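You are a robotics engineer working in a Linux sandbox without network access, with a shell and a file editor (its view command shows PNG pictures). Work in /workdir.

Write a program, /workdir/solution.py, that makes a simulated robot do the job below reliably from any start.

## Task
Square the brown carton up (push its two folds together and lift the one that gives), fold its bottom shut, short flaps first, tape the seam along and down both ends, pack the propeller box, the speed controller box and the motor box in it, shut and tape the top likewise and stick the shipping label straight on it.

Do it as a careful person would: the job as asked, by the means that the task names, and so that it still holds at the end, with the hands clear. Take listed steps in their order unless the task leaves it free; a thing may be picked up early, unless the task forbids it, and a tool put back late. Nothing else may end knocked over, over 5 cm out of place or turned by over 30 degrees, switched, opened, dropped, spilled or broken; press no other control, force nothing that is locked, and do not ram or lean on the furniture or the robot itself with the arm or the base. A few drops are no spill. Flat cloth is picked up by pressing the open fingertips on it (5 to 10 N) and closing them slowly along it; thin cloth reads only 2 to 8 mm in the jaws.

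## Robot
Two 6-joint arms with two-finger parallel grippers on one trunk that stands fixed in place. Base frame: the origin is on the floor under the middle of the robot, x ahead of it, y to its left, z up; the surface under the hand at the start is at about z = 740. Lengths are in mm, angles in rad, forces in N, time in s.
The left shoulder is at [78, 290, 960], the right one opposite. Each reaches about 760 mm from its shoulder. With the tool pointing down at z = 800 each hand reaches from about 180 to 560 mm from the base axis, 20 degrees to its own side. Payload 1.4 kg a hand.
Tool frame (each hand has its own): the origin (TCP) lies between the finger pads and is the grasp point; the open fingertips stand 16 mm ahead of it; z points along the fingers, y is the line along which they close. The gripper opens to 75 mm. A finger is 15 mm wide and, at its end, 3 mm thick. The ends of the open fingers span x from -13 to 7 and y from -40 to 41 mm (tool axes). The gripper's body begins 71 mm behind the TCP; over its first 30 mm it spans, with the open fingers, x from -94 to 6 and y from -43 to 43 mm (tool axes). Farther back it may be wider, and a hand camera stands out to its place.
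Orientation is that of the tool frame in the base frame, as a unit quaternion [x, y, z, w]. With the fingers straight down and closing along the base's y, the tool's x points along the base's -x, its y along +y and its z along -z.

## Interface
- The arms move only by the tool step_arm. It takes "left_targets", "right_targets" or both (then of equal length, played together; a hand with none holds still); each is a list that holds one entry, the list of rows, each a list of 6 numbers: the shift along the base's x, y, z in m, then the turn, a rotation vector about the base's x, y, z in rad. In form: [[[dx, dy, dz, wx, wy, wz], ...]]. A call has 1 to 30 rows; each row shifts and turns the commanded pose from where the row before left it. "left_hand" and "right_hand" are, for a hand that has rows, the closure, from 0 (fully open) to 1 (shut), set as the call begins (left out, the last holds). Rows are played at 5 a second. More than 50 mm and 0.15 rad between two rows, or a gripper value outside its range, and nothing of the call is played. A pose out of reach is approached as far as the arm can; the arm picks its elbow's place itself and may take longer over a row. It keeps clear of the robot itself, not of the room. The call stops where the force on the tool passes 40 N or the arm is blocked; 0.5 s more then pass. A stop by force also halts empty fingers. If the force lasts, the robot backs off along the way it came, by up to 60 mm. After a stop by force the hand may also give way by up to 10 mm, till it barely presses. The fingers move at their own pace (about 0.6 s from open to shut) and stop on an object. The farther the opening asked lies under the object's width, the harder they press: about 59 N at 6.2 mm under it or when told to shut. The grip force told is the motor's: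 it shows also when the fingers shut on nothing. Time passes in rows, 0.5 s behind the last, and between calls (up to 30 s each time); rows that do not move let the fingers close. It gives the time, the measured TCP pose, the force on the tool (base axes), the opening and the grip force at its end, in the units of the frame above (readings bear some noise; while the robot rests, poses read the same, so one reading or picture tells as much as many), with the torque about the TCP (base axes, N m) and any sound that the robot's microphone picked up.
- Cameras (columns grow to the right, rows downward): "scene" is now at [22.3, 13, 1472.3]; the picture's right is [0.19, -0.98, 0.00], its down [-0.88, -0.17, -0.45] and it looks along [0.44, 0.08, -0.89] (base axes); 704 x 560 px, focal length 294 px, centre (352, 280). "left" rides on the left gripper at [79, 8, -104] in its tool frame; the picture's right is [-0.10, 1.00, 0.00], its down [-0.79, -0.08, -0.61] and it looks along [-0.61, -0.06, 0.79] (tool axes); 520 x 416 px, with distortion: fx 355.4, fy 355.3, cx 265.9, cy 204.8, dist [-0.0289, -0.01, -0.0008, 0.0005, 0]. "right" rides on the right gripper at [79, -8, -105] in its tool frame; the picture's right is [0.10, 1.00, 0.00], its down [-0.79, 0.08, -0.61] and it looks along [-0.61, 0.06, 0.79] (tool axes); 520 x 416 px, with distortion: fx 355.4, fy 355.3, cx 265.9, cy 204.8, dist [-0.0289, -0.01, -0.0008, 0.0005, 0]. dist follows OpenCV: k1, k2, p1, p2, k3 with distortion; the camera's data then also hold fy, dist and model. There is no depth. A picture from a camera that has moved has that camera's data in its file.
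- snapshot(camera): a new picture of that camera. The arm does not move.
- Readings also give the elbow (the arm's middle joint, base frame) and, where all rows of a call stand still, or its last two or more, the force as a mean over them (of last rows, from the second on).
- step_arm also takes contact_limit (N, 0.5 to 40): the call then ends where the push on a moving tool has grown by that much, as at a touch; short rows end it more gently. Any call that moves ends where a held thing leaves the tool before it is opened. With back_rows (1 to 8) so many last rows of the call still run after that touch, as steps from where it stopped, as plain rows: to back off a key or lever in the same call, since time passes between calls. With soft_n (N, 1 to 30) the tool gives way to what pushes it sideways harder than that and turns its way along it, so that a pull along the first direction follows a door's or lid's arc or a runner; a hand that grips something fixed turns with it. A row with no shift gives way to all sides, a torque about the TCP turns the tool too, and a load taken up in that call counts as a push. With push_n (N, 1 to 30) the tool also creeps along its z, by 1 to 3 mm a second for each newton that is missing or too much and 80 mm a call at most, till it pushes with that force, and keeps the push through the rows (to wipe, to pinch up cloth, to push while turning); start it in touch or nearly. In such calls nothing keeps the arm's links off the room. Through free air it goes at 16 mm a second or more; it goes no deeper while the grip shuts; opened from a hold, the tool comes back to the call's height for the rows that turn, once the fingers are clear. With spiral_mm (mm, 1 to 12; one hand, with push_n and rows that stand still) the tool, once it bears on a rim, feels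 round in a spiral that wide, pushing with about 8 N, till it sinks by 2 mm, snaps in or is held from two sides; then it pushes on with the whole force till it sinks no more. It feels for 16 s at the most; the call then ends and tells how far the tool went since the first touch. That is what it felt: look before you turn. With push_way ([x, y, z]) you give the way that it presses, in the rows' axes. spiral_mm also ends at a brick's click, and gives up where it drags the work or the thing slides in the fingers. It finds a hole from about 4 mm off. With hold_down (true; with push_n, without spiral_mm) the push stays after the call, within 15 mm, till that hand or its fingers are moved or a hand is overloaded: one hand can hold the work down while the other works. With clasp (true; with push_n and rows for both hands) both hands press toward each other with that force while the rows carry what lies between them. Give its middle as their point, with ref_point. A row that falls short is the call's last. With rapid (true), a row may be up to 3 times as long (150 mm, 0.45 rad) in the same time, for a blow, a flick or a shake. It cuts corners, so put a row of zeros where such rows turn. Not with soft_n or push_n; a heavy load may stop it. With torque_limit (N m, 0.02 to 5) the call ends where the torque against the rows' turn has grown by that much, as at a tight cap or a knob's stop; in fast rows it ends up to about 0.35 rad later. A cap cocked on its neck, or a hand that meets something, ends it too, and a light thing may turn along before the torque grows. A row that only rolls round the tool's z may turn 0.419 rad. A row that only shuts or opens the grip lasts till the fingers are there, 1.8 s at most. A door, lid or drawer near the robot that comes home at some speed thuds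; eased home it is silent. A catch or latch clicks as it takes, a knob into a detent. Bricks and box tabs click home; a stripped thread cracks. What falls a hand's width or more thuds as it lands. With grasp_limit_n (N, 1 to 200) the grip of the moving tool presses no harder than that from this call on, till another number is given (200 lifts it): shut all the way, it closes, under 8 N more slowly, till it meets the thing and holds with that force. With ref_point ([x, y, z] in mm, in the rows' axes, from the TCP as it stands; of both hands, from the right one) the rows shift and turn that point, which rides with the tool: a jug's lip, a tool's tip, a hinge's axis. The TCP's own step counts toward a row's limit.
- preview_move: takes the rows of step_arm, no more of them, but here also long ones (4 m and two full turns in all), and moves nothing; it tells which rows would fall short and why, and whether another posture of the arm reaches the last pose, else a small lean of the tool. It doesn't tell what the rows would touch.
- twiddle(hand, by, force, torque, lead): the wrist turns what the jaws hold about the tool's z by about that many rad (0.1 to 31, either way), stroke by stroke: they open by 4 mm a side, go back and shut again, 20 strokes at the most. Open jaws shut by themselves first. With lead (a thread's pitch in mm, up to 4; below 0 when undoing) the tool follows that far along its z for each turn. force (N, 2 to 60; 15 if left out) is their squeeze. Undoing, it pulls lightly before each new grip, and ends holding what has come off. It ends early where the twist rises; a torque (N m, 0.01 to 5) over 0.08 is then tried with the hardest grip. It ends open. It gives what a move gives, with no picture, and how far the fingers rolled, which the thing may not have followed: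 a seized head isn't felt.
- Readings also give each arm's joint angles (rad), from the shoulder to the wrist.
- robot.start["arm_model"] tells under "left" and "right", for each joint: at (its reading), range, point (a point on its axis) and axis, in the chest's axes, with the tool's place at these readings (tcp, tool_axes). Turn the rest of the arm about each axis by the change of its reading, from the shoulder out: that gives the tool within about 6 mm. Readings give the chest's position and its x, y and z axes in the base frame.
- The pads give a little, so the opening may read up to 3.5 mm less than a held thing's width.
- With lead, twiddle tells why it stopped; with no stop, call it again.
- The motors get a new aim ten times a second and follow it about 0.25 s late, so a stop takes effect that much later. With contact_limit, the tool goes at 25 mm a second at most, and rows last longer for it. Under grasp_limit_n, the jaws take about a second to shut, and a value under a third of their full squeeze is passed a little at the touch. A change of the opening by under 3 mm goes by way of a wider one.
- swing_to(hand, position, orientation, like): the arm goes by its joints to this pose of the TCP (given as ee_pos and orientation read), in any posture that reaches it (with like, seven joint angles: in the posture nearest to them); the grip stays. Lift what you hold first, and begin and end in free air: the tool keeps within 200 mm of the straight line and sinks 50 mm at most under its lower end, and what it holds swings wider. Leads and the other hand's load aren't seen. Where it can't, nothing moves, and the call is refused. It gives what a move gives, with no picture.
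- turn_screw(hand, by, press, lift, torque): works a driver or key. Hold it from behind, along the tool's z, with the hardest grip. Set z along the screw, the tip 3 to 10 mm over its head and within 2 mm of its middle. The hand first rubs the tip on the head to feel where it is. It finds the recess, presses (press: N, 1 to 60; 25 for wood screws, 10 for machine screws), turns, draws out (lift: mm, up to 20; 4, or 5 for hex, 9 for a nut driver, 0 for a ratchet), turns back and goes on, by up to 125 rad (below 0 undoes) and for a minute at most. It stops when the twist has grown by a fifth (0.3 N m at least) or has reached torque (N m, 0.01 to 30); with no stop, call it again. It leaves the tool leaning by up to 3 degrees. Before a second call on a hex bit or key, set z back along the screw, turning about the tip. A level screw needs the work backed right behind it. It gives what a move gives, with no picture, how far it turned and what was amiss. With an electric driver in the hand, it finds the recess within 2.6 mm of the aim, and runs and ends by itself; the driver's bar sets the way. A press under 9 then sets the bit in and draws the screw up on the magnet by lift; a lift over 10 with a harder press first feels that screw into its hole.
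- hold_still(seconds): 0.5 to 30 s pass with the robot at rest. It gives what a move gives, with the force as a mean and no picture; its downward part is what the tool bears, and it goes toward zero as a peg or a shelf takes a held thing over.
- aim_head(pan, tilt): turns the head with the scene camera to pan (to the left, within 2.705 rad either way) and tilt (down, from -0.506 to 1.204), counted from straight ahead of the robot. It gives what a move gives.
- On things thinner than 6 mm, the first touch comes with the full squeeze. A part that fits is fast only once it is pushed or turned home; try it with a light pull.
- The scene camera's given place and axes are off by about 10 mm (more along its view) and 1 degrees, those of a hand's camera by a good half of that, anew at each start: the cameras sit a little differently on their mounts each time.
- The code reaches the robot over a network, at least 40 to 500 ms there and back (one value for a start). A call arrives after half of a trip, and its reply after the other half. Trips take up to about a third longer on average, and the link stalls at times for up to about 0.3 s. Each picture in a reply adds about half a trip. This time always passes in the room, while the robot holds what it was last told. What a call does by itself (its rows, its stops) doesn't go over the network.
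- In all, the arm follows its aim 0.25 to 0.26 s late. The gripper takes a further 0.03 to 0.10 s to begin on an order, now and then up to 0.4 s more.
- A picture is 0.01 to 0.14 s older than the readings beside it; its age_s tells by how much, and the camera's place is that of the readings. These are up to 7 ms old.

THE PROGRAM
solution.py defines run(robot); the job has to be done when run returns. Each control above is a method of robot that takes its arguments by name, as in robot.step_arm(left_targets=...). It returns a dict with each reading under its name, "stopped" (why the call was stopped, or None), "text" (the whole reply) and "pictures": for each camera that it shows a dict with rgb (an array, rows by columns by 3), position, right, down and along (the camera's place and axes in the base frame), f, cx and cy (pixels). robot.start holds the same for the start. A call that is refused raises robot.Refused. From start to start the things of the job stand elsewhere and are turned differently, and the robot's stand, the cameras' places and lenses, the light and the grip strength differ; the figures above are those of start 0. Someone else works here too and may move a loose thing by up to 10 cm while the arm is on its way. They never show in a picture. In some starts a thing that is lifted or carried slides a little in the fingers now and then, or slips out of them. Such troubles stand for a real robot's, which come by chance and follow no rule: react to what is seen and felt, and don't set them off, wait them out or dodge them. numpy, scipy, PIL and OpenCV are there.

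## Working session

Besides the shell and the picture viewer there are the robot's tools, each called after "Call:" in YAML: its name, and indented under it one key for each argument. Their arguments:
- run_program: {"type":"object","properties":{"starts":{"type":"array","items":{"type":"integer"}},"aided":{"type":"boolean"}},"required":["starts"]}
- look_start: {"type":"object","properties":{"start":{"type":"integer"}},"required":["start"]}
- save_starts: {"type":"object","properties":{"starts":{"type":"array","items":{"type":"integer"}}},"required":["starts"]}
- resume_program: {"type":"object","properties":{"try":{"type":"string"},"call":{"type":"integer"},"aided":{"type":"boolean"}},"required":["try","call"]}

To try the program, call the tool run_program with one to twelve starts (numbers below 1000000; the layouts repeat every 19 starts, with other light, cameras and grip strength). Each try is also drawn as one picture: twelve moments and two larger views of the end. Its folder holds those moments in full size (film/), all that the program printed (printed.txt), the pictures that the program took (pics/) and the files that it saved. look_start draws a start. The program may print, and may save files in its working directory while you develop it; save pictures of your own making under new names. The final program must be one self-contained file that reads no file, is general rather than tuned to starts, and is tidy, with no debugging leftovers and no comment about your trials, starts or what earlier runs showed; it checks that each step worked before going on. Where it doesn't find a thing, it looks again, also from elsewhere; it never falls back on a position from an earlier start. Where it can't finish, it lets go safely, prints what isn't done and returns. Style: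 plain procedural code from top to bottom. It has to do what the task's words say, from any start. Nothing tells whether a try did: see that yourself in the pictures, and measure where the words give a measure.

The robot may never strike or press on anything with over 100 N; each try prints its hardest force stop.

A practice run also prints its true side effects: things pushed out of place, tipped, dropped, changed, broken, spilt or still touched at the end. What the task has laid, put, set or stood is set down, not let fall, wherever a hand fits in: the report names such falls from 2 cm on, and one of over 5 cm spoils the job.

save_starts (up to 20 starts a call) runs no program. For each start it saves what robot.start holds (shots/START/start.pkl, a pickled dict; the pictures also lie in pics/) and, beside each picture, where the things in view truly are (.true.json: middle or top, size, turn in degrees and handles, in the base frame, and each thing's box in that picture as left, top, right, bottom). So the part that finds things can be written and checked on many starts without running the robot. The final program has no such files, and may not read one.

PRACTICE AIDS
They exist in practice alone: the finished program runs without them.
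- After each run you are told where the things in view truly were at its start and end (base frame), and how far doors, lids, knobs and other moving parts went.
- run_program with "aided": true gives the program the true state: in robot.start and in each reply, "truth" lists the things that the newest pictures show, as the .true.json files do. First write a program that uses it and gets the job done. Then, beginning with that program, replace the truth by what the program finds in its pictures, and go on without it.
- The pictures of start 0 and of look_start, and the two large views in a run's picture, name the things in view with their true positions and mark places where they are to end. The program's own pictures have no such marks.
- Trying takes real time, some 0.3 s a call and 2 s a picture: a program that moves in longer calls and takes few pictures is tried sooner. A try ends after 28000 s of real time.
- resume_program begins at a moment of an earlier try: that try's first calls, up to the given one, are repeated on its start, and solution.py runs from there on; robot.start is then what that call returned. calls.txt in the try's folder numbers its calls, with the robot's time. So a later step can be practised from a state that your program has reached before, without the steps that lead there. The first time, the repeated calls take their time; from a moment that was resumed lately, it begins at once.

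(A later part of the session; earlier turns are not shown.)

Call:
run_program:
  starts: [1,2,4,6,9,12,14,18]
  aided: true

```text
start 1: the program ran to its end; ended at 144 s after 73 calls; force stops 0; side effects: none; picture: runs/042_start1/film.png
truly, at the start (base frame, mm): brown carton middle [496.0, -140.0, 742.0], turned -93.0 degrees; propeller box middle [469.0, 75.0, 754.0], turned -103.0 degrees; brown carton inside top [454.0, -138.0, 813.0], turned -93.0 degrees; speed controller box middle [396.0, 284.0, 753.0], turned 81.0 degrees; motor box middle [327.0, 28.0, 761.0], turned -6.0 degrees; shipping label middle [550.0, 207.0, 815.0], turned -93.0 degrees; brown carton back bottom flap middle [404.0, -275.0, 751.0], turned to 0.0 degrees (shut 90.0, open 0.0); brown carton front bottom flap middle [412.0, -136.0, 742.0], turned to 0.0 degrees (shut 90.0, open 0.0); brown carton left bottom flap middle [418.0, -101.0, 748.0], turned to 0.0 degrees (shut 90.0, open 0.0); brown carton back wall middle [488.0, -280.0, 751.0], turned to 178.0 degrees (shut 90.0, open 0.0); brown carton left wall middle [498.0, -105.0, 748.0], turned to 2.0 degrees (shut 90.0, open 0.0); brown carton back top flap middle [572.0, -285.0, 751.0], turned to 0.0 degrees (shut 90.0, open 0.0); brown carton front top flap middle [580.0, -145.0, 742.0], turned to 0.0 degrees (shut 90.0, open 0.0); brown carton left top flap middle [578.0, -110.0, 748.0], turned to 0.0 degrees (shut 90.0, open 0.0); label feeder middle [583.0, 205.0, 777.0], turned -93.0 degrees; red tape gun middle [538.0, -473.0, 769.0], turned -13.0 degrees
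truly, at the end (base frame, mm): propeller box middle [469.0, 75.0, 754.0], turned -103.0 degrees; brown carton inside top [454.0, -138.0, 813.0], turned -93.0 degrees; speed controller box middle [396.0, 284.0, 753.0], turned 81.0 degrees; motor box middle [327.0, 28.0, 761.0], turned -6.0 degrees; shipping label middle [550.0, 207.0, 815.0], turned -93.0 degrees; brown carton back bottom flap middle [404.0, -275.0, 751.0], turned to 0.0 degrees (shut 90.0, open 0.0); brown carton back wall middle [488.0, -280.0, 751.0], turned to 178.0 degrees (shut 90.0, open 0.0); red tape gun middle [538.0, -473.0, 769.0], turned -13.0 degrees; brown carton back top flap middle [572.0, -285.0, 751.0], turned to 0.0 degrees (shut 90.0, open 0.0); label feeder middle [583.0, 205.0, 777.0], turned -93.0 degrees; brown carton front bottom flap middle [412.0, -136.0, 742.0], turned to 0.0 degrees (shut 90.0, open 0.0); brown carton left bottom flap middle [418.0, -101.0, 748.0], turned to 0.0 degrees (shut 90.0, open 0.0); brown carton left wall middle [498.0, -105.0, 748.0], turned to 2.0 degrees (shut 90.0, open 0.0)
truly, parts that move: brown carton back bottom flap turns from 90 (shut) to 0 (open) degrees: 0 at the start, 0 to 0 on the way, 0 at the end; brown carton front bottom flap turns from 90 (shut) to 0 (open) degrees: 0 at the start, 0 to 0 on the way, 0 at the end; brown carton left bottom flap turns from 90 (shut) to 0 (open) degrees: 0 at the start, 0 to 0 on the way, 0 at the end; brown carton back wall turns from 90 (shut) to 0 (open) degrees: 178 at the start, 178 to 178 on the way, 178 at the end; brown carton left wall turns from 90 (shut) to 0 (open) degrees: 2 at the start, 2 to 2 on the way, 2 at the end; brown carton back top flap turns from 90 (shut) to 0 (open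) degrees: 0 at the start, 0 to 0 on the way, 0 at the end; brown carton front top flap turns from 90 (shut) to 0 (open) degrees: 0 at the start, 0 to 0 on the way, 0 at the end; brown carton left top flap turns from 90 (shut) to 0 (open) degrees: 0 at the start, 0 to 0 on the way, 0 at the end

start 2: the program ran to its end; ended at 151 s after 76 calls; force stops 0; side effects: none; picture: runs/042_start2/film.png
truly, at the start (base frame, mm): propeller box middle [415.0, 105.0, 754.0], turned -93.0 degrees; brown carton inside top [398.0, -151.0, 813.0], turned -90.0 degrees; speed controller box middle [299.0, 194.0, 753.0], turned 64.0 degrees; motor box middle [341.0, 30.0, 761.0], turned -88.0 degrees; shipping label middle [518.0, 100.0, 815.0], turned -90.0 degrees; brown carton back bottom flap middle [356.0, -291.0, 751.0], turned to 0.0 degrees (shut 90.0, open 0.0); brown carton front bottom flap middle [356.0, -151.0, 742.0], turned to 0.0 degrees (shut 90.0, open 0.0); brown carton left bottom flap middle [360.0, -116.0, 748.0], turned to 0.0 degrees (shut 90.0, open 0.0); brown carton back wall middle [440.0, -291.0, 751.0], turned to 178.0 degrees (shut 90.0, open 0.0); brown carton left wall middle [440.0, -116.0, 748.0], turned to 2.0 degrees (shut 90.0, open 0.0); brown carton back top flap middle [524.0, -291.0, 751.0], turned to 0.0 degrees (shut 90.0, open 0.0); brown carton front top flap middle [524.0, -151.0, 742.0], turned to 0.0 degrees (shut 90.0, open 0.0); brown carton left top flap middle [520.0, -116.0, 748.0], turned to 0.0 degrees (shut 90.0, open 0.0); red tape gun middle [439.0, -491.0, 769.0], turned 10.0 degrees; label feeder middle [551.0, 100.0, 777.0], turned -90.0 degrees; carton leaflet middle [749.0, -200.0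, 873.0], turned -90.0 degrees
truly, at the end (base frame, mm): propeller box middle [415.0, 105.0, 754.0], turned -93.0 degrees; brown carton inside top [398.0, -151.0, 813.0], turned -90.0 degrees; speed controller box middle [299.0, 194.0, 753.0], turned 64.0 degrees; motor box middle [341.0, 30.0, 761.0], turned -88.0 degrees; shipping label middle [518.0, 100.0, 815.0], turned -90.0 degrees; red tape gun middle [439.0, -491.0, 769.0], turned 10.0 degrees; brown carton back bottom flap middle [356.0, -291.0, 751.0], turned to 0.0 degrees (shut 90.0, open 0.0); brown carton back wall middle [440.0, -291.0, 751.0], turned to 178.0 degrees (shut 90.0, open 0.0); brown carton back top flap middle [524.0, -291.0, 751.0], turned to 0.0 degrees (shut 90.0, open 0.0); brown carton front bottom flap middle [356.0, -151.0, 742.0], turned to 0.0 degrees (shut 90.0, open 0.0); brown carton left bottom flap middle [360.0, -116.0, 748.0], turned to 0.0 degrees (shut 90.0, open 0.0); label feeder middle [551.0, 100.0, 777.0], turned -90.0 degrees; brown carton left wall middle [440.0, -116.0, 748.0], turned to 2.0 degrees (shut 90.0, open 0.0); brown carton front top flap middle [524.0, -151.0, 742.0], turned to 0.0 degrees (shut 90.0, open 0.0); brown carton left top flap middle [520.0, -116.0, 748.0], turned to 0.0 degrees (shut 90.0, open 0.0)
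truly, parts that move: brown carton back bottom flap turns from 90 (shut) to 0 (open) degrees: 0 at the start, 0 to 0 on the way, 0 at the end; brown carton front bottom flap turns from 90 (shut) to 0 (open) degrees: 0 at the start, 0 to 0 on the way, 0 at the end; brown carton left bottom flap turns from 90 (shut) to 0 (open) degrees: 0 at the start, 0 to 0 on the way, 0 at the end; brown carton back wall turns from 90 (shut) to 0 (open) degrees: 178 at the start, 178 to 178 on the way, 178 at the end; brown carton left wall turns from 90 (shut) to 0 (open) degrees: 2 at the start, 2 to 2 on the way, 2 at the end; brown carton back top flap turns from 90 (shut) to 0 (open) degrees: 0 at the start, 0 to 0 on the way, 0 at the end; brown carton front top flap turns from 90 (shut) to 0 (open) degrees: 0 at the start, 0 to 0 on the way, 0 at the end; brown carton left top flap turns from 90 (shut) to 0 (open) degrees: 0 at the start, 0 to 0 on the way, 0 at the end

start 4: the program ran to its end; ended at 135 s after 76 calls; force stops 0; side effects: none; picture: runs/042_start4/film.png
truly, at the start (base frame, mm): propeller box middle [349.0, 124.0, 754.0], turned 92.0 degrees; brown carton inside top [278.0, -226.0, 813.0], turned -64.0 degrees; speed controller box middle [263.0, 57.0, 753.0], turned 8.0 degrees; motor box middle [263.0, -31.0, 761.0], turned -71.0 degrees; shipping label middle [477.0, 39.0, 815.0], turned -74.0 degrees; brown carton back wall middle [376.0, -334.0, 751.0], turned to 178.0 degrees (shut 90.0, open 0.0); brown carton back bottom flap middle [301.0, -371.0, 751.0], turned to 0.0 degrees (shut 90.0, open 0.0); brown carton front bottom flap middle [240.0, -244.0, 742.0], turned to 0.0 degrees (shut 90.0, open 0.0);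 brown carton left wall middle [300.0, -177.0, 748.0], turned to 2.0 degrees (shut 90.0, open 0.0); brown carton back top flap middle [452.0, -298.0, 751.0], turned to 0.0 degrees (shut 90.0, open 0.0); brown carton left bottom flap middle [228.0, -211.0, 748.0], turned to 0.0 degrees (shut 90.0, open 0.0); brown carton front top flap middle [391.0, -172.0, 742.0], turned to 0.0 degrees (shut 90.0, open 0.0); brown carton left top flap middle [372.0, -142.0, 748.0], turned to 0.0 degrees (shut 90.0, open 0.0); red tape gun middle [401.0, -543.0, 769.0], turned 11.0 degrees; carton leaflet middle [719.0, -277.0, 873.0], turned -87.0 degrees; label feeder middle [509.0, 48.0, 777.0], turned -74.0 degrees
truly, at the end (base frame, mm): propeller box middle [349.0, 124.0, 754.0], turned 92.0 degrees; brown carton inside top [278.0, -226.0, 813.0], turned -64.0 degrees; speed controller box middle [263.0, 57.0, 753.0], turned 8.0 degrees; motor box middle [263.0, -31.0, 761.0], turned -71.0 degrees; shipping label middle [477.0, 39.0, 815.0], turned -74.0 degrees; brown carton back bottom flap middle [301.0, -371.0, 751.0], turned to 0.0 degrees (shut 90.0, open 0.0); brown carton back wall middle [376.0, -334.0, 751.0], turned to 178.0 degrees (shut 90.0, open 0.0); red tape gun middle [401.0, -543.0, 769.0], turned 11.0 degrees; brown carton back top flap middle [452.0, -298.0, 751.0], turned to 0.0 degrees (shut 90.0, open 0.0); brown carton front bottom flap middle [240.0, -244.0, 742.0], turned to 0.0 degrees (shut 90.0, open 0.0); brown carton left bottom flap middle [228.0, -211.0, 748.0], turned to 0.0 degrees (shut 90.0, open 0.0); brown carton left wall middle [300.0, -177.0, 748.0], turned to 2.0 degrees (shut 90.0, open 0.0); brown carton front top flap middle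 [391.0, -172.0, 742.0], turned to 0.0 degrees (shut 90.0, open 0.0); brown carton left top flap middle [372.0, -142.0, 748.0], turned to 0.0 degrees (shut 90.0, open 0.0); label feeder middle [509.0, 48.0, 777.0], turned -74.0 degrees; carton leaflet middle [719.0, -277.0, 873.0], turned -87.0 degrees
truly, parts that move: brown carton back wall turns from 90 (shut) to 0 (open) degrees: 178 at the start, 178 to 178 on the way, 178 at the end; brown carton back bottom flap turns from 90 (shut) to 0 (open) degrees: 0 at the start, 0 to 0 on the way, 0 at the end; brown carton front bottom flap turns from 90 (shut) to 0 (open) degrees: 0 at the start, 0 to 0 on the way, 0 at the end; brown carton left wall turns from 90 (shut) to 0 (open) degrees: 2 at the start, 2 to 2 on the way, 2 at the end; brown carton back top flap turns from 90 (shut) to 0 (open) degrees: 0 at the start, 0 to 0 on the way, 0 at the end; brown carton left bottom flap turns from 90 (shut) to 0 (open) degrees: 0 at the start, 0 to 0 on the way, 0 at the end; brown carton front top flap turns from 90 (shut) to 0 (open) degrees: 0 at the start, 0 to 0 on the way, 0 at the end; brown carton left top flap turns from 90 (shut) to 0 (open) degrees: 0 at the start, 0 to 0 on the way, 0 at the end

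start 6: the program ran to its end; ended at 139 s after 73 calls; force stops 0; side effects: none; picture: runs/042_start6/film.png
truly, at the start (base frame, mm): brown carton middle [322.0, -126.0, 742.0], turned -50.0 degrees; propeller box middle [245.0, 144.0, 754.0], turned -178.0 degrees; brown carton inside top [290.0, -153.0, 813.0], turned -50.0 degrees; speed controller box middle [414.0, 236.0, 753.0], turned -4.0 degrees; motor box middle [306.0, 309.0, 761.0], turned -148.0 degrees; shipping label middle [383.0, 74.0, 815.0], turned -68.0 degrees; brown carton back wall middle [412.0, -233.0, 751.0], turned to 178.0 degrees (shut 90.0, open 0.0); brown carton left wall middle [299.0, -99.0, 748.0], turned to 2.0 degrees (shut 90.0, open 0.0); brown carton back bottom flap middle [347.0, -287.0, 751.0], turned to 0.0 degrees (shut 90.0, open 0.0); brown carton front bottom flap middle [258.0, -180.0, 742.0], turned to 0.0 degrees (shut 90.0, open 0.0); brown carton left bottom flap middle [238.0, -150.0, 748.0], turned to 0.0 degrees (shut 90.0, open 0.0); brown carton back top flap middle [476.0, -180.0, 751.0], turned to 0.0 degrees (shut 90.0, open 0.0); brown carton front top flap middle [386.0, -72.0, 742.0], turned to 0.0 degrees (shut 90.0, open 0.0); brown carton left top flap middle [361.0, -48.0, 748.0], turned to 0.0 degrees (shut 90.0, open 0.0); label feeder middle [413.0, 86.0, 777.0], turned -68.0 degrees; carton leaflet middle [673.0, -95.0, 873.0], turned -94.0 degrees
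truly, at the end (base frame, mm): propeller box middle [245.0, 144.0, 754.0], turned -178.0 degrees; brown carton inside top [290.0, -153.0, 813.0], turned -50.0 degrees; speed controller box middle [414.0, 236.0, 753.0], turned -4.0 degrees; motor box middle [306.0, 309.0, 761.0], turned -148.0 degrees; shipping label middle [383.0, 74.0, 815.0], turned -68.0 degrees; red tape gun middle [339.0, -524.0, 769.0], turned 15.0 degrees; brown carton back bottom flap middle [347.0, -287.0, 751.0], turned to 0.0 degrees (shut 90.0, open 0.0); brown carton back wall middle [412.0, -233.0, 751.0], turned to 178.0 degrees (shut 90.0, open 0.0); label feeder middle [413.0, 86.0, 777.0], turned -68.0 degrees; brown carton front bottom flap middle [258.0, -180.0, 742.0], turned to 0.0 degrees (shut 90.0, open 0.0); brown carton back top flap middle [476.0, -180.0, 751.0], turned to 0.0 degrees (shut 90.0, open 0.0); brown carton left bottom flap middle [238.0, -150.0, 748.0], turned to 0.0 degrees (shut 90.0, open 0.0); brown carton left wall middle [299.0, -99.0, 748.0], turned to 2.0 degrees (shut 90.0, open 0.0); brown carton front top flap middle [386.0, -72.0, 742.0], turned to 0.0 degrees (shut 90.0, open 0.0); brown carton left top flap middle [361.0, -48.0, 748.0], turned to 0.0 degrees (shut 90.0, open 0.0)
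truly, parts that move: brown carton back wall turns from 90 (shut) to 0 (open) degrees: 178 at the start, 178 to 178 on the way, 178 at the end; brown carton left wall turns from 90 (shut) to 0 (open) degrees: 2 at the start, 2 to 2 on the way, 2 at the end; brown carton back bottom flap turns from 90 (shut) to 0 (open) degrees: 0 at the start, 0 to 0 on the way, 0 at the end; brown carton front bottom flap turns from 90 (shut) to 0 (open) degrees: 0 at the start, 0 to 0 on the way, 0 at the end; brown carton left bottom flap turns from 90 (shut) to 0 (open) degrees: 0 at the start, 0 to 0 on the way, 0 at the end; brown carton back top flap turns from 90 (shut) to 0 (open) degrees: 0 at the start, 0 to 0 on the way, 0 at the end; brown carton front top flap turns from 90 (shut) to 0 (open) degrees: 0 at the start, 0 to 0 on the way, 0 at the end; brown carton left top flap turns from 90 (shut) to 0 (open) degrees: 0 at the start, 0 to 0 on the way, 0 at the end

start 9: the program ran to its end; ended at 149 s after 73 calls; force stops 0; side effects: none; picture: runs/042_start9/film.png
truly, at the start (base frame, mm): brown carton middle [361.0, -205.0, 742.0], turned -115.0 degrees; propeller box middle [362.0, 176.0, 754.0], turned -31.0 degrees; brown carton inside top [323.0, -187.0, 813.0], turned -115.0 degrees; speed controller box middle [236.0, 198.0, 753.0], turned 112.0 degrees; motor box middle [272.0, 28.0, 761.0], turned 32.0 degrees; shipping label middle [498.0, 42.0, 815.0], turned -65.0 degrees; brown carton left bottom flap middle [304.0, -139.0, 748.0], turned to 0.0 degrees (shut 90.0, open 0.0); brown carton front bottom flap middle [285.0, -169.0, 742.0], turned to 0.0 degrees (shut 90.0, open 0.0); brown carton left wall middle [376.0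, -173.0, 748.0], turned to 2.0 degrees (shut 90.0, open 0.0); brown carton back bottom flap middle [226.0, -296.0, 751.0], turned to 0.0 degrees (shut 90.0, open 0.0); brown carton back wall middle [302.0, -331.0, 751.0], turned to 178.0 degrees (shut 90.0, open 0.0); brown carton left top flap middle [449.0, -207.0, 748.0], turned to 0.0 degrees (shut 90.0, open 0.0); brown carton front top flap middle [437.0, -240.0, 742.0], turned to 0.0 degrees (shut 90.0, open 0.0); brown carton back top flap middle [378.0, -367.0, 751.0], turned to 0.0 degrees (shut 90.0, open 0.0); label feeder middle [528.0, 56.0, 777.0], turned -65.0 degrees
truly, at the end (base frame, mm): propeller box middle [362.0, 176.0, 754.0], turned -31.0 degrees; brown carton inside top [323.0, -187.0, 813.0], turned -115.0 degrees; speed controller box middle [236.0, 198.0, 753.0], turned 112.0 degrees; motor box middle [272.0, 28.0, 761.0], turned 32.0 degrees; shipping label middle [498.0, 42.0, 815.0], turned -65.0 degrees; brown carton back top flap middle [378.0, -367.0, 751.0], turned to 0.0 degrees (shut 90.0, open 0.0); brown carton back wall middle [302.0, -331.0, 751.0], turned to 178.0 degrees (shut 90.0, open 0.0); red tape gun middle [382.0, -567.0, 769.0], turned 28.0 degrees; brown carton back bottom flap middle [226.0, -296.0, 751.0], turned to 0.0 degrees (shut 90.0, open 0.0); brown carton front top flap middle [437.0, -240.0, 742.0], turned to 0.0 degrees (shut 90.0, open 0.0); brown carton left top flap middle [449.0, -207.0, 748.0], turned to 0.0 degrees (shut 90.0, open 0.0); brown carton left wall middle [376.0, -173.0, 748.0], turned to 2.0 degrees (shut 90.0, open 0.0); brown carton front bottom flap middle [285.0, -169.0, 742.0], turned to 0.0 degrees (shut 90.0, open 0.0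); brown carton left bottom flap middle [304.0, -139.0, 748.0], turned to 0.0 degrees (shut 90.0, open 0.0); carton leaflet middle [679.0, -333.0, 873.0], turned -92.0 degrees; label feeder middle [528.0, 56.0, 777.0], turned -65.0 degrees
truly, parts that move: brown carton left bottom flap turns from 90 (shut) to 0 (open) degrees: 0 at the start, 0 to 0 on the way, 0 at the end; brown carton front bottom flap turns from 90 (shut) to 0 (open) degrees: 0 at the start, 0 to 0 on the way, 0 at the end; brown carton left wall turns from 90 (shut) to 0 (open) degrees: 2 at the start, 2 to 2 on the way, 2 at the end; brown carton back bottom flap turns from 90 (shut) to 0 (open) degrees: 0 at the start, 0 to 0 on the way, 0 at the end; brown carton back wall turns from 90 (shut) to 0 (open) degrees: 178 at the start, 178 to 178 on the way, 178 at the end; brown carton left top flap turns from 90 (shut) to 0 (open) degrees: 0 at the start, 0 to 0 on the way, 0 at the end; brown carton front top flap turns from 90 (shut) to 0 (open) degrees: 0 at the start, 0 to 0 on the way, 0 at the end; brown carton back top flap turns from 90 (shut) to 0 (open) degrees: 0 at the start, 0 to 0 on the way, 0 at the end

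start 12: the program ran to its end; ended at 158 s after 76 calls; force stops 0; side effects: none; picture: runs/042_start12/film.png
truly, at the start (base frame, mm): brown carton middle [376.0, -191.0, 742.0], turned -72.0 degrees; propeller box middle [448.0, 3.0, 754.0], turned -177.0 degrees; brown carton inside top [336.0, -204.0, 813.0], turned -72.0 degrees; speed controller box middle [314.0, 217.0, 753.0], turned 131.0 degrees; motor box middle [298.0, 75.0, 761.0], turned 31.0 degrees; shipping label middle [435.0, 175.0, 815.0], turned -107.0 degrees; brown carton left bottom flap middle [289.0, -182.0, 748.0], turned to 0.0 degrees (shut 90.0, open 0.0); brown carton left wall middle [365.0, -157.0, 748.0], turned to 2.0 degrees (shut 90.0, open 0.0); brown carton front bottom flap middle [296.0, -216.0, 742.0], turned to 0.0 degrees (shut 90.0, open 0.0); brown carton left top flap middle [441.0, -133.0, 748.0], turned to 0.0 degrees (shut 90.0, open 0.0); brown carton front top flap middle [456.0, -165.0, 742.0], turned to 0.0 degrees (shut 90.0, open 0.0); label feeder middle [467.0, 165.0, 777.0], turned -107.0 degrees; brown carton back bottom flap middle [339.0, -350.0, 751.0], turned to 0.0 degrees (shut 90.0, open 0.0); brown carton back wall middle [419.0, -324.0, 751.0], turned to 178.0 degrees (shut 90.0, open 0.0); brown carton back top flap middle [499.0, -298.0, 751.0], turned to 0.0 degrees (shut 90.0, open 0.0); red tape gun middle [445.0, -522.0, 769.0], turned 10.0 degrees
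truly, at the end (base frame, mm): propeller box middle [448.0, 3.0, 754.0], turned -177.0 degrees; brown carton inside top [336.0, -204.0, 813.0], turned -72.0 degrees; speed controller box middle [314.0, 217.0, 753.0], turned 131.0 degrees; motor box middle [298.0, 75.0, 761.0], turned 31.0 degrees; shipping label middle [435.0, 175.0, 815.0], turned -107.0 degrees; brown carton back bottom flap middle [339.0, -350.0, 751.0], turned to 0.0 degrees (shut 90.0, open 0.0); brown carton back wall middle [419.0, -324.0, 751.0], turned to 178.0 degrees (shut 90.0, open 0.0); red tape gun middle [445.0, -522.0, 769.0], turned 10.0 degrees; brown carton back top flap middle [499.0, -298.0, 751.0], turned to 0.0 degrees (shut 90.0, open 0.0); label feeder middle [467.0, 165.0, 777.0], turned -107.0 degrees; brown carton front bottom flap middle [296.0, -216.0, 742.0], turned to 0.0 degrees (shut 90.0, open 0.0); brown carton left bottom flap middle [289.0, -182.0, 748.0], turned to 0.0 degrees (shut 90.0, open 0.0); brown carton left wall middle [365.0, -157.0, 748.0], turned to 2.0 degrees (shut 90.0, open 0.0); brown carton front top flap middle [456.0, -165.0, 742.0], turned to 0.0 degrees (shut 90.0, open 0.0); brown carton left top flap middle [441.0, -133.0, 748.0], turned to 0.0 degrees (shut 90.0, open 0.0)
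truly, parts that move: brown carton left bottom flap turns from 90 (shut) to 0 (open) degrees: 0 at the start, 0 to 0 on the way, 0 at the end; brown carton left wall turns from 90 (shut) to 0 (open) degrees: 2 at the start, 2 to 2 on the way, 2 at the end; brown carton front bottom flap turns from 90 (shut) to 0 (open) degrees: 0 at the start, 0 to 0 on the way, 0 at the end; brown carton left top flap turns from 90 (shut) to 0 (open) degrees: 0 at the start, 0 to 0 on the way, 0 at the end; brown carton front top flap turns from 90 (shut) to 0 (open) degrees: 0 at the start, 0 to 0 on the way, 0 at the end; brown carton back bottom flap turns from 90 (shut) to 0 (open) degrees: 0 at the start, 0 to 0 on the way, 0 at the end; brown carton back wall turns from 90 (shut) to 0 (open) degrees: 178 at the start, 178 to 178 on the way, 178 at the end; brown carton back top flap turns from 90 (shut) to 0 (open) degrees: 0 at the start, 0 to 0 on the way, 0 at the end

start 14: the program ran to its end; ended at 125 s after 71 calls; force stops 0; side effects: none; picture: runs/042_start14/film.png
truly, at the start (base frame, mm): brown carton middle [433.0, -275.0, 742.0], turned -74.0 degrees; propeller box middle [496.0, 69.0, 754.0], turned 72.0 degrees; brown carton inside top [393.0, -286.0, 813.0], turned -74.0 degrees; speed controller box middle [389.0, 152.0, 753.0], turned 54.0 degrees; motor box middle [344.0, -13.0, 761.0], turned 53.0 degrees; shipping label middle [588.0, 43.0, 815.0], turned -85.0 degrees; brown carton left bottom flap middle [347.0, -263.0, 748.0], turned to 0.0 degrees (shut 90.0, open 0.0); brown carton front bottom flap middle [353.0, -298.0, 742.0], turned to 0.0 degrees (shut 90.0, open 0.0); brown carton left wall middle [424.0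, -241.0, 748.0], turned to 2.0 degrees (shut 90.0, open 0.0); brown carton back bottom flap middle [391.0, -432.0, 751.0], turned to 0.0 degrees (shut 90.0, open 0.0); brown carton back wall middle [472.0, -409.0, 751.0], turned to 178.0 degrees (shut 90.0, open 0.0); brown carton left top flap middle [501.0, -219.0, 748.0], turned to 0.0 degrees (shut 90.0, open 0.0); brown carton front top flap middle [514.0, -251.0, 742.0], turned to 0.0 degrees (shut 90.0, open 0.0); brown carton back top flap middle [552.0, -386.0, 751.0], turned to 0.0 degrees (shut 90.0, open 0.0); red tape gun middle [484.0, -592.0, 769.0], turned 23.0 degrees
truly, at the end (base frame, mm): brown carton middle [433.0, -275.0, 742.0], turned -74.0 degrees; propeller box middle [496.0, 69.0, 754.0], turned 72.0 degrees; brown carton inside top [393.0, -286.0, 813.0], turned -74.0 degrees; speed controller box middle [389.0, 152.0, 753.0], turned 54.0 degrees; motor box middle [344.0, -13.0, 761.0], turned 53.0 degrees; shipping label middle [588.0, 43.0, 815.0], turned -85.0 degrees; brown carton back bottom flap middle [391.0, -432.0, 751.0], turned to 0.0 degrees (shut 90.0, open 0.0); brown carton back wall middle [472.0, -409.0, 751.0], turned to 178.0 degrees (shut 90.0, open 0.0); brown carton front bottom flap middle [353.0, -298.0, 742.0], turned to 0.0 degrees (shut 90.0, open 0.0); brown carton left bottom flap middle [347.0, -263.0, 748.0], turned to 0.0 degrees (shut 90.0, open 0.0); brown carton left wall middle [424.0, -241.0, 748.0], turned to 2.0 degrees (shut 90.0, open 0.0); brown carton back top flap middle [552.0, -386.0, 751.0], turned to 0.0 degrees (shut 90.0, open 0.0); red tape gun middle [484.0, -592.0, 769.0], turned 23.0 degrees; brown carton front top flap middle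 [514.0, -251.0, 742.0], turned to 0.0 degrees (shut 90.0, open 0.0); brown carton left top flap middle [501.0, -219.0, 748.0], turned to 0.0 degrees (shut 90.0, open 0.0)
truly, parts that move: brown carton left bottom flap turns from 90 (shut) to 0 (open) degrees: 0 at the start, 0 to 0 on the way, 0 at the end; brown carton front bottom flap turns from 90 (shut) to 0 (open) degrees: 0 at the start, 0 to 0 on the way, 0 at the end; brown carton left wall turns from 90 (shut) to 0 (open) degrees: 2 at the start, 2 to 2 on the way, 2 at the end; brown carton back bottom flap turns from 90 (shut) to 0 (open) degrees: 0 at the start, 0 to 0 on the way, 0 at the end; brown carton back wall turns from 90 (shut) to 0 (open) degrees: 178 at the start, 178 to 178 on the way, 178 at the end; brown carton left top flap turns from 90 (shut) to 0 (open) degrees: 0 at the start, 0 to 0 on the way, 0 at the end; brown carton front top flap turns from 90 (shut) to 0 (open) degrees: 0 at the start, 0 to 0 on the way, 0 at the end; brown carton back top flap turns from 90 (shut) to 0 (open) degrees: 0 at the start, 0 to 0 on the way, 0 at the end

start 18: the program ran to its end; ended at 140 s after 73 calls; force stops 0; side effects: none; picture: runs/042_start18/film.png
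truly, at the start (base frame, mm): brown carton middle [461.0, -201.0, 742.0], turned -99.0 degrees; propeller box middle [397.0, 234.0, 754.0], turned 100.0 degrees; brown carton inside top [420.0, -195.0, 813.0], turned -99.0 degrees; speed controller box middle [304.0, 22.0, 753.0], turned 97.0 degrees; motor box middle [273.0, -154.0, 761.0], turned 173.0 degrees; shipping label middle [480.0, 58.0, 815.0], turned -74.0 degrees; brown carton left bottom flap middle [388.0, -154.0, 748.0], turned to 0.0 degrees (shut 90.0, open 0.0); brown carton front bottom flap middle [378.0, -188.0, 742.0], turned to 0.0 degrees (shut 90.0, open 0.0); label feeder middle [511.0, 68.0, 777.0], turned -74.0 degrees; brown carton back bottom flap middle [356.0, -326.0, 751.0], turned to 0.0 degrees (shut 90.0, open 0.0); brown carton left wall middle [467.0, -166.0, 748.0], turned to 2.0 degrees (shut 90.0, open 0.0); brown carton back wall middle [439.0, -339.0, 751.0], turned to 178.0 degrees (shut 90.0, open 0.0); brown carton left top flap middle [546.0, -179.0, 748.0], turned to 0.0 degrees (shut 90.0, open 0.0); brown carton front top flap middle [544.0, -214.0, 742.0], turned to 0.0 degrees (shut 90.0, open 0.0); brown carton back top flap middle [522.0, -353.0, 751.0], turned to 0.0 degrees (shut 90.0, open 0.0)
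truly, at the end (base frame, mm): propeller box middle [397.0, 234.0, 754.0], turned 100.0 degrees; brown carton inside top [420.0, -195.0, 813.0], turned -99.0 degrees; speed controller box middle [304.0, 22.0, 753.0], turned 97.0 degrees; motor box middle [273.0, -154.0, 761.0], turned 173.0 degrees; shipping label middle [480.0, 58.0, 815.0], turned -74.0 degrees; brown carton back bottom flap middle [356.0, -326.0, 751.0], turned to 0.0 degrees (shut 90.0, open 0.0); brown carton back wall middle [439.0, -339.0, 751.0], turned to 178.0 degrees (shut 90.0, open 0.0); red tape gun middle [399.0, -568.0, 769.0], turned 16.0 degrees; brown carton back top flap middle [522.0, -353.0, 751.0], turned to 0.0 degrees (shut 90.0, open 0.0); brown carton front bottom flap middle [378.0, -188.0, 742.0], turned to 0.0 degrees (shut 90.0, open 0.0); brown carton left bottom flap middle [388.0, -154.0, 748.0], turned to 0.0 degrees (shut 90.0, open 0.0); brown carton left wall middle [467.0, -166.0, 748.0], turned to 2.0 degrees (shut 90.0, open 0.0); brown carton front top flap middle [544.0, -214.0, 742.0], turned to 0.0 degrees (shut 90.0, open 0.0); label feeder middle [511.0, 68.0, 777.0], turned -74.0 degrees; brown carton left top flap middle [546.0, -179.0, 748.0], turned to 0.0 degrees (shut 90.0, open 0.0)
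truly, parts that move: brown carton left bottom flap turns from 90 (shut) to 0 (open) degrees: 0 at the start, 0 to 0 on the way, 0 at the end; brown carton front bottom flap turns from 90 (shut) to 0 (open) degrees: 0 at the start, 0 to 0 on the way, 0 at the end; brown carton back bottom flap turns from 90 (shut) to 0 (open) degrees: 0 at the start, 0 to 0 on the way, 0 at the end; brown carton left wall turns from 90 (shut) to 0 (open) degrees: 2 at the start, 2 to 2 on the way, 2 at the end; brown carton back wall turns from 90 (shut) to 0 (open) degrees: 178 at the start, 178 to 178 on the way, 178 at the end; brown carton left top flap turns from 90 (shut) to 0 (open) degrees: 0 at the start, 0 to 0 on the way, 0 at the end; brown carton front top flap turns from 90 (shut) to 0 (open) degrees: 0 at the start, 0 to 0 on the way, 0 at the end; brown carton back top flap turns from 90 (shut) to 0 (open) degrees: 0 at the start, 0 to 0 on the way, 0 at the end
```

```bash
cd /workdir && ls src dev runs | head -120
```

```text
dev:
build.sh
cal1.py
cal2.py
cal3.py
crop.py
devcal.py
dry.py
dry2.py
e1.py
e10.py
e11.py
e12.py
e13.py
e14.py
e15.py
e16.py
e17.py
e18.py
e19.py
e2.py
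e20.py
e21.py
e22.py
e23.py
e24.py
e25.py
e3.py
e4.py
e5.py
e6.py
e7.py
e8.py
e9.py
edge.py
kin.py
last.sh
lib0.py
lib1.py
lib2.py
maps.py
mk.sh
mont.py
overlay.py
shape.py
sph.py
viz.py
x1.py
zoom.py

runs:
002_start0
003_start0
004_start0
005_start0
006_start0
006_start1
006_start5
007_start0
007_start1
008_start0
009_start0
010_start0
011_start0
012_start0
013_start0
014_start0
015_start0
016_start0
017_start0
018_start0
019_start0
020_start0
021_start0
022_start0
023_start0
024_start0
025_start0
026_start0
027_start0
028_start0
029_start0
030_start0
031_start0
032_start0
033_start0
034_start0
035_start0
036_start0
037_start0
038_start0
039_start0
040_start0
041_start0
042_start1
042_start12
042_start14
042_start18
042_start2
042_start4
042_start6
042_start9

src:
a_geometry.py
b_things.py
c_arms.py
d_motion.py
e_vision.py
```

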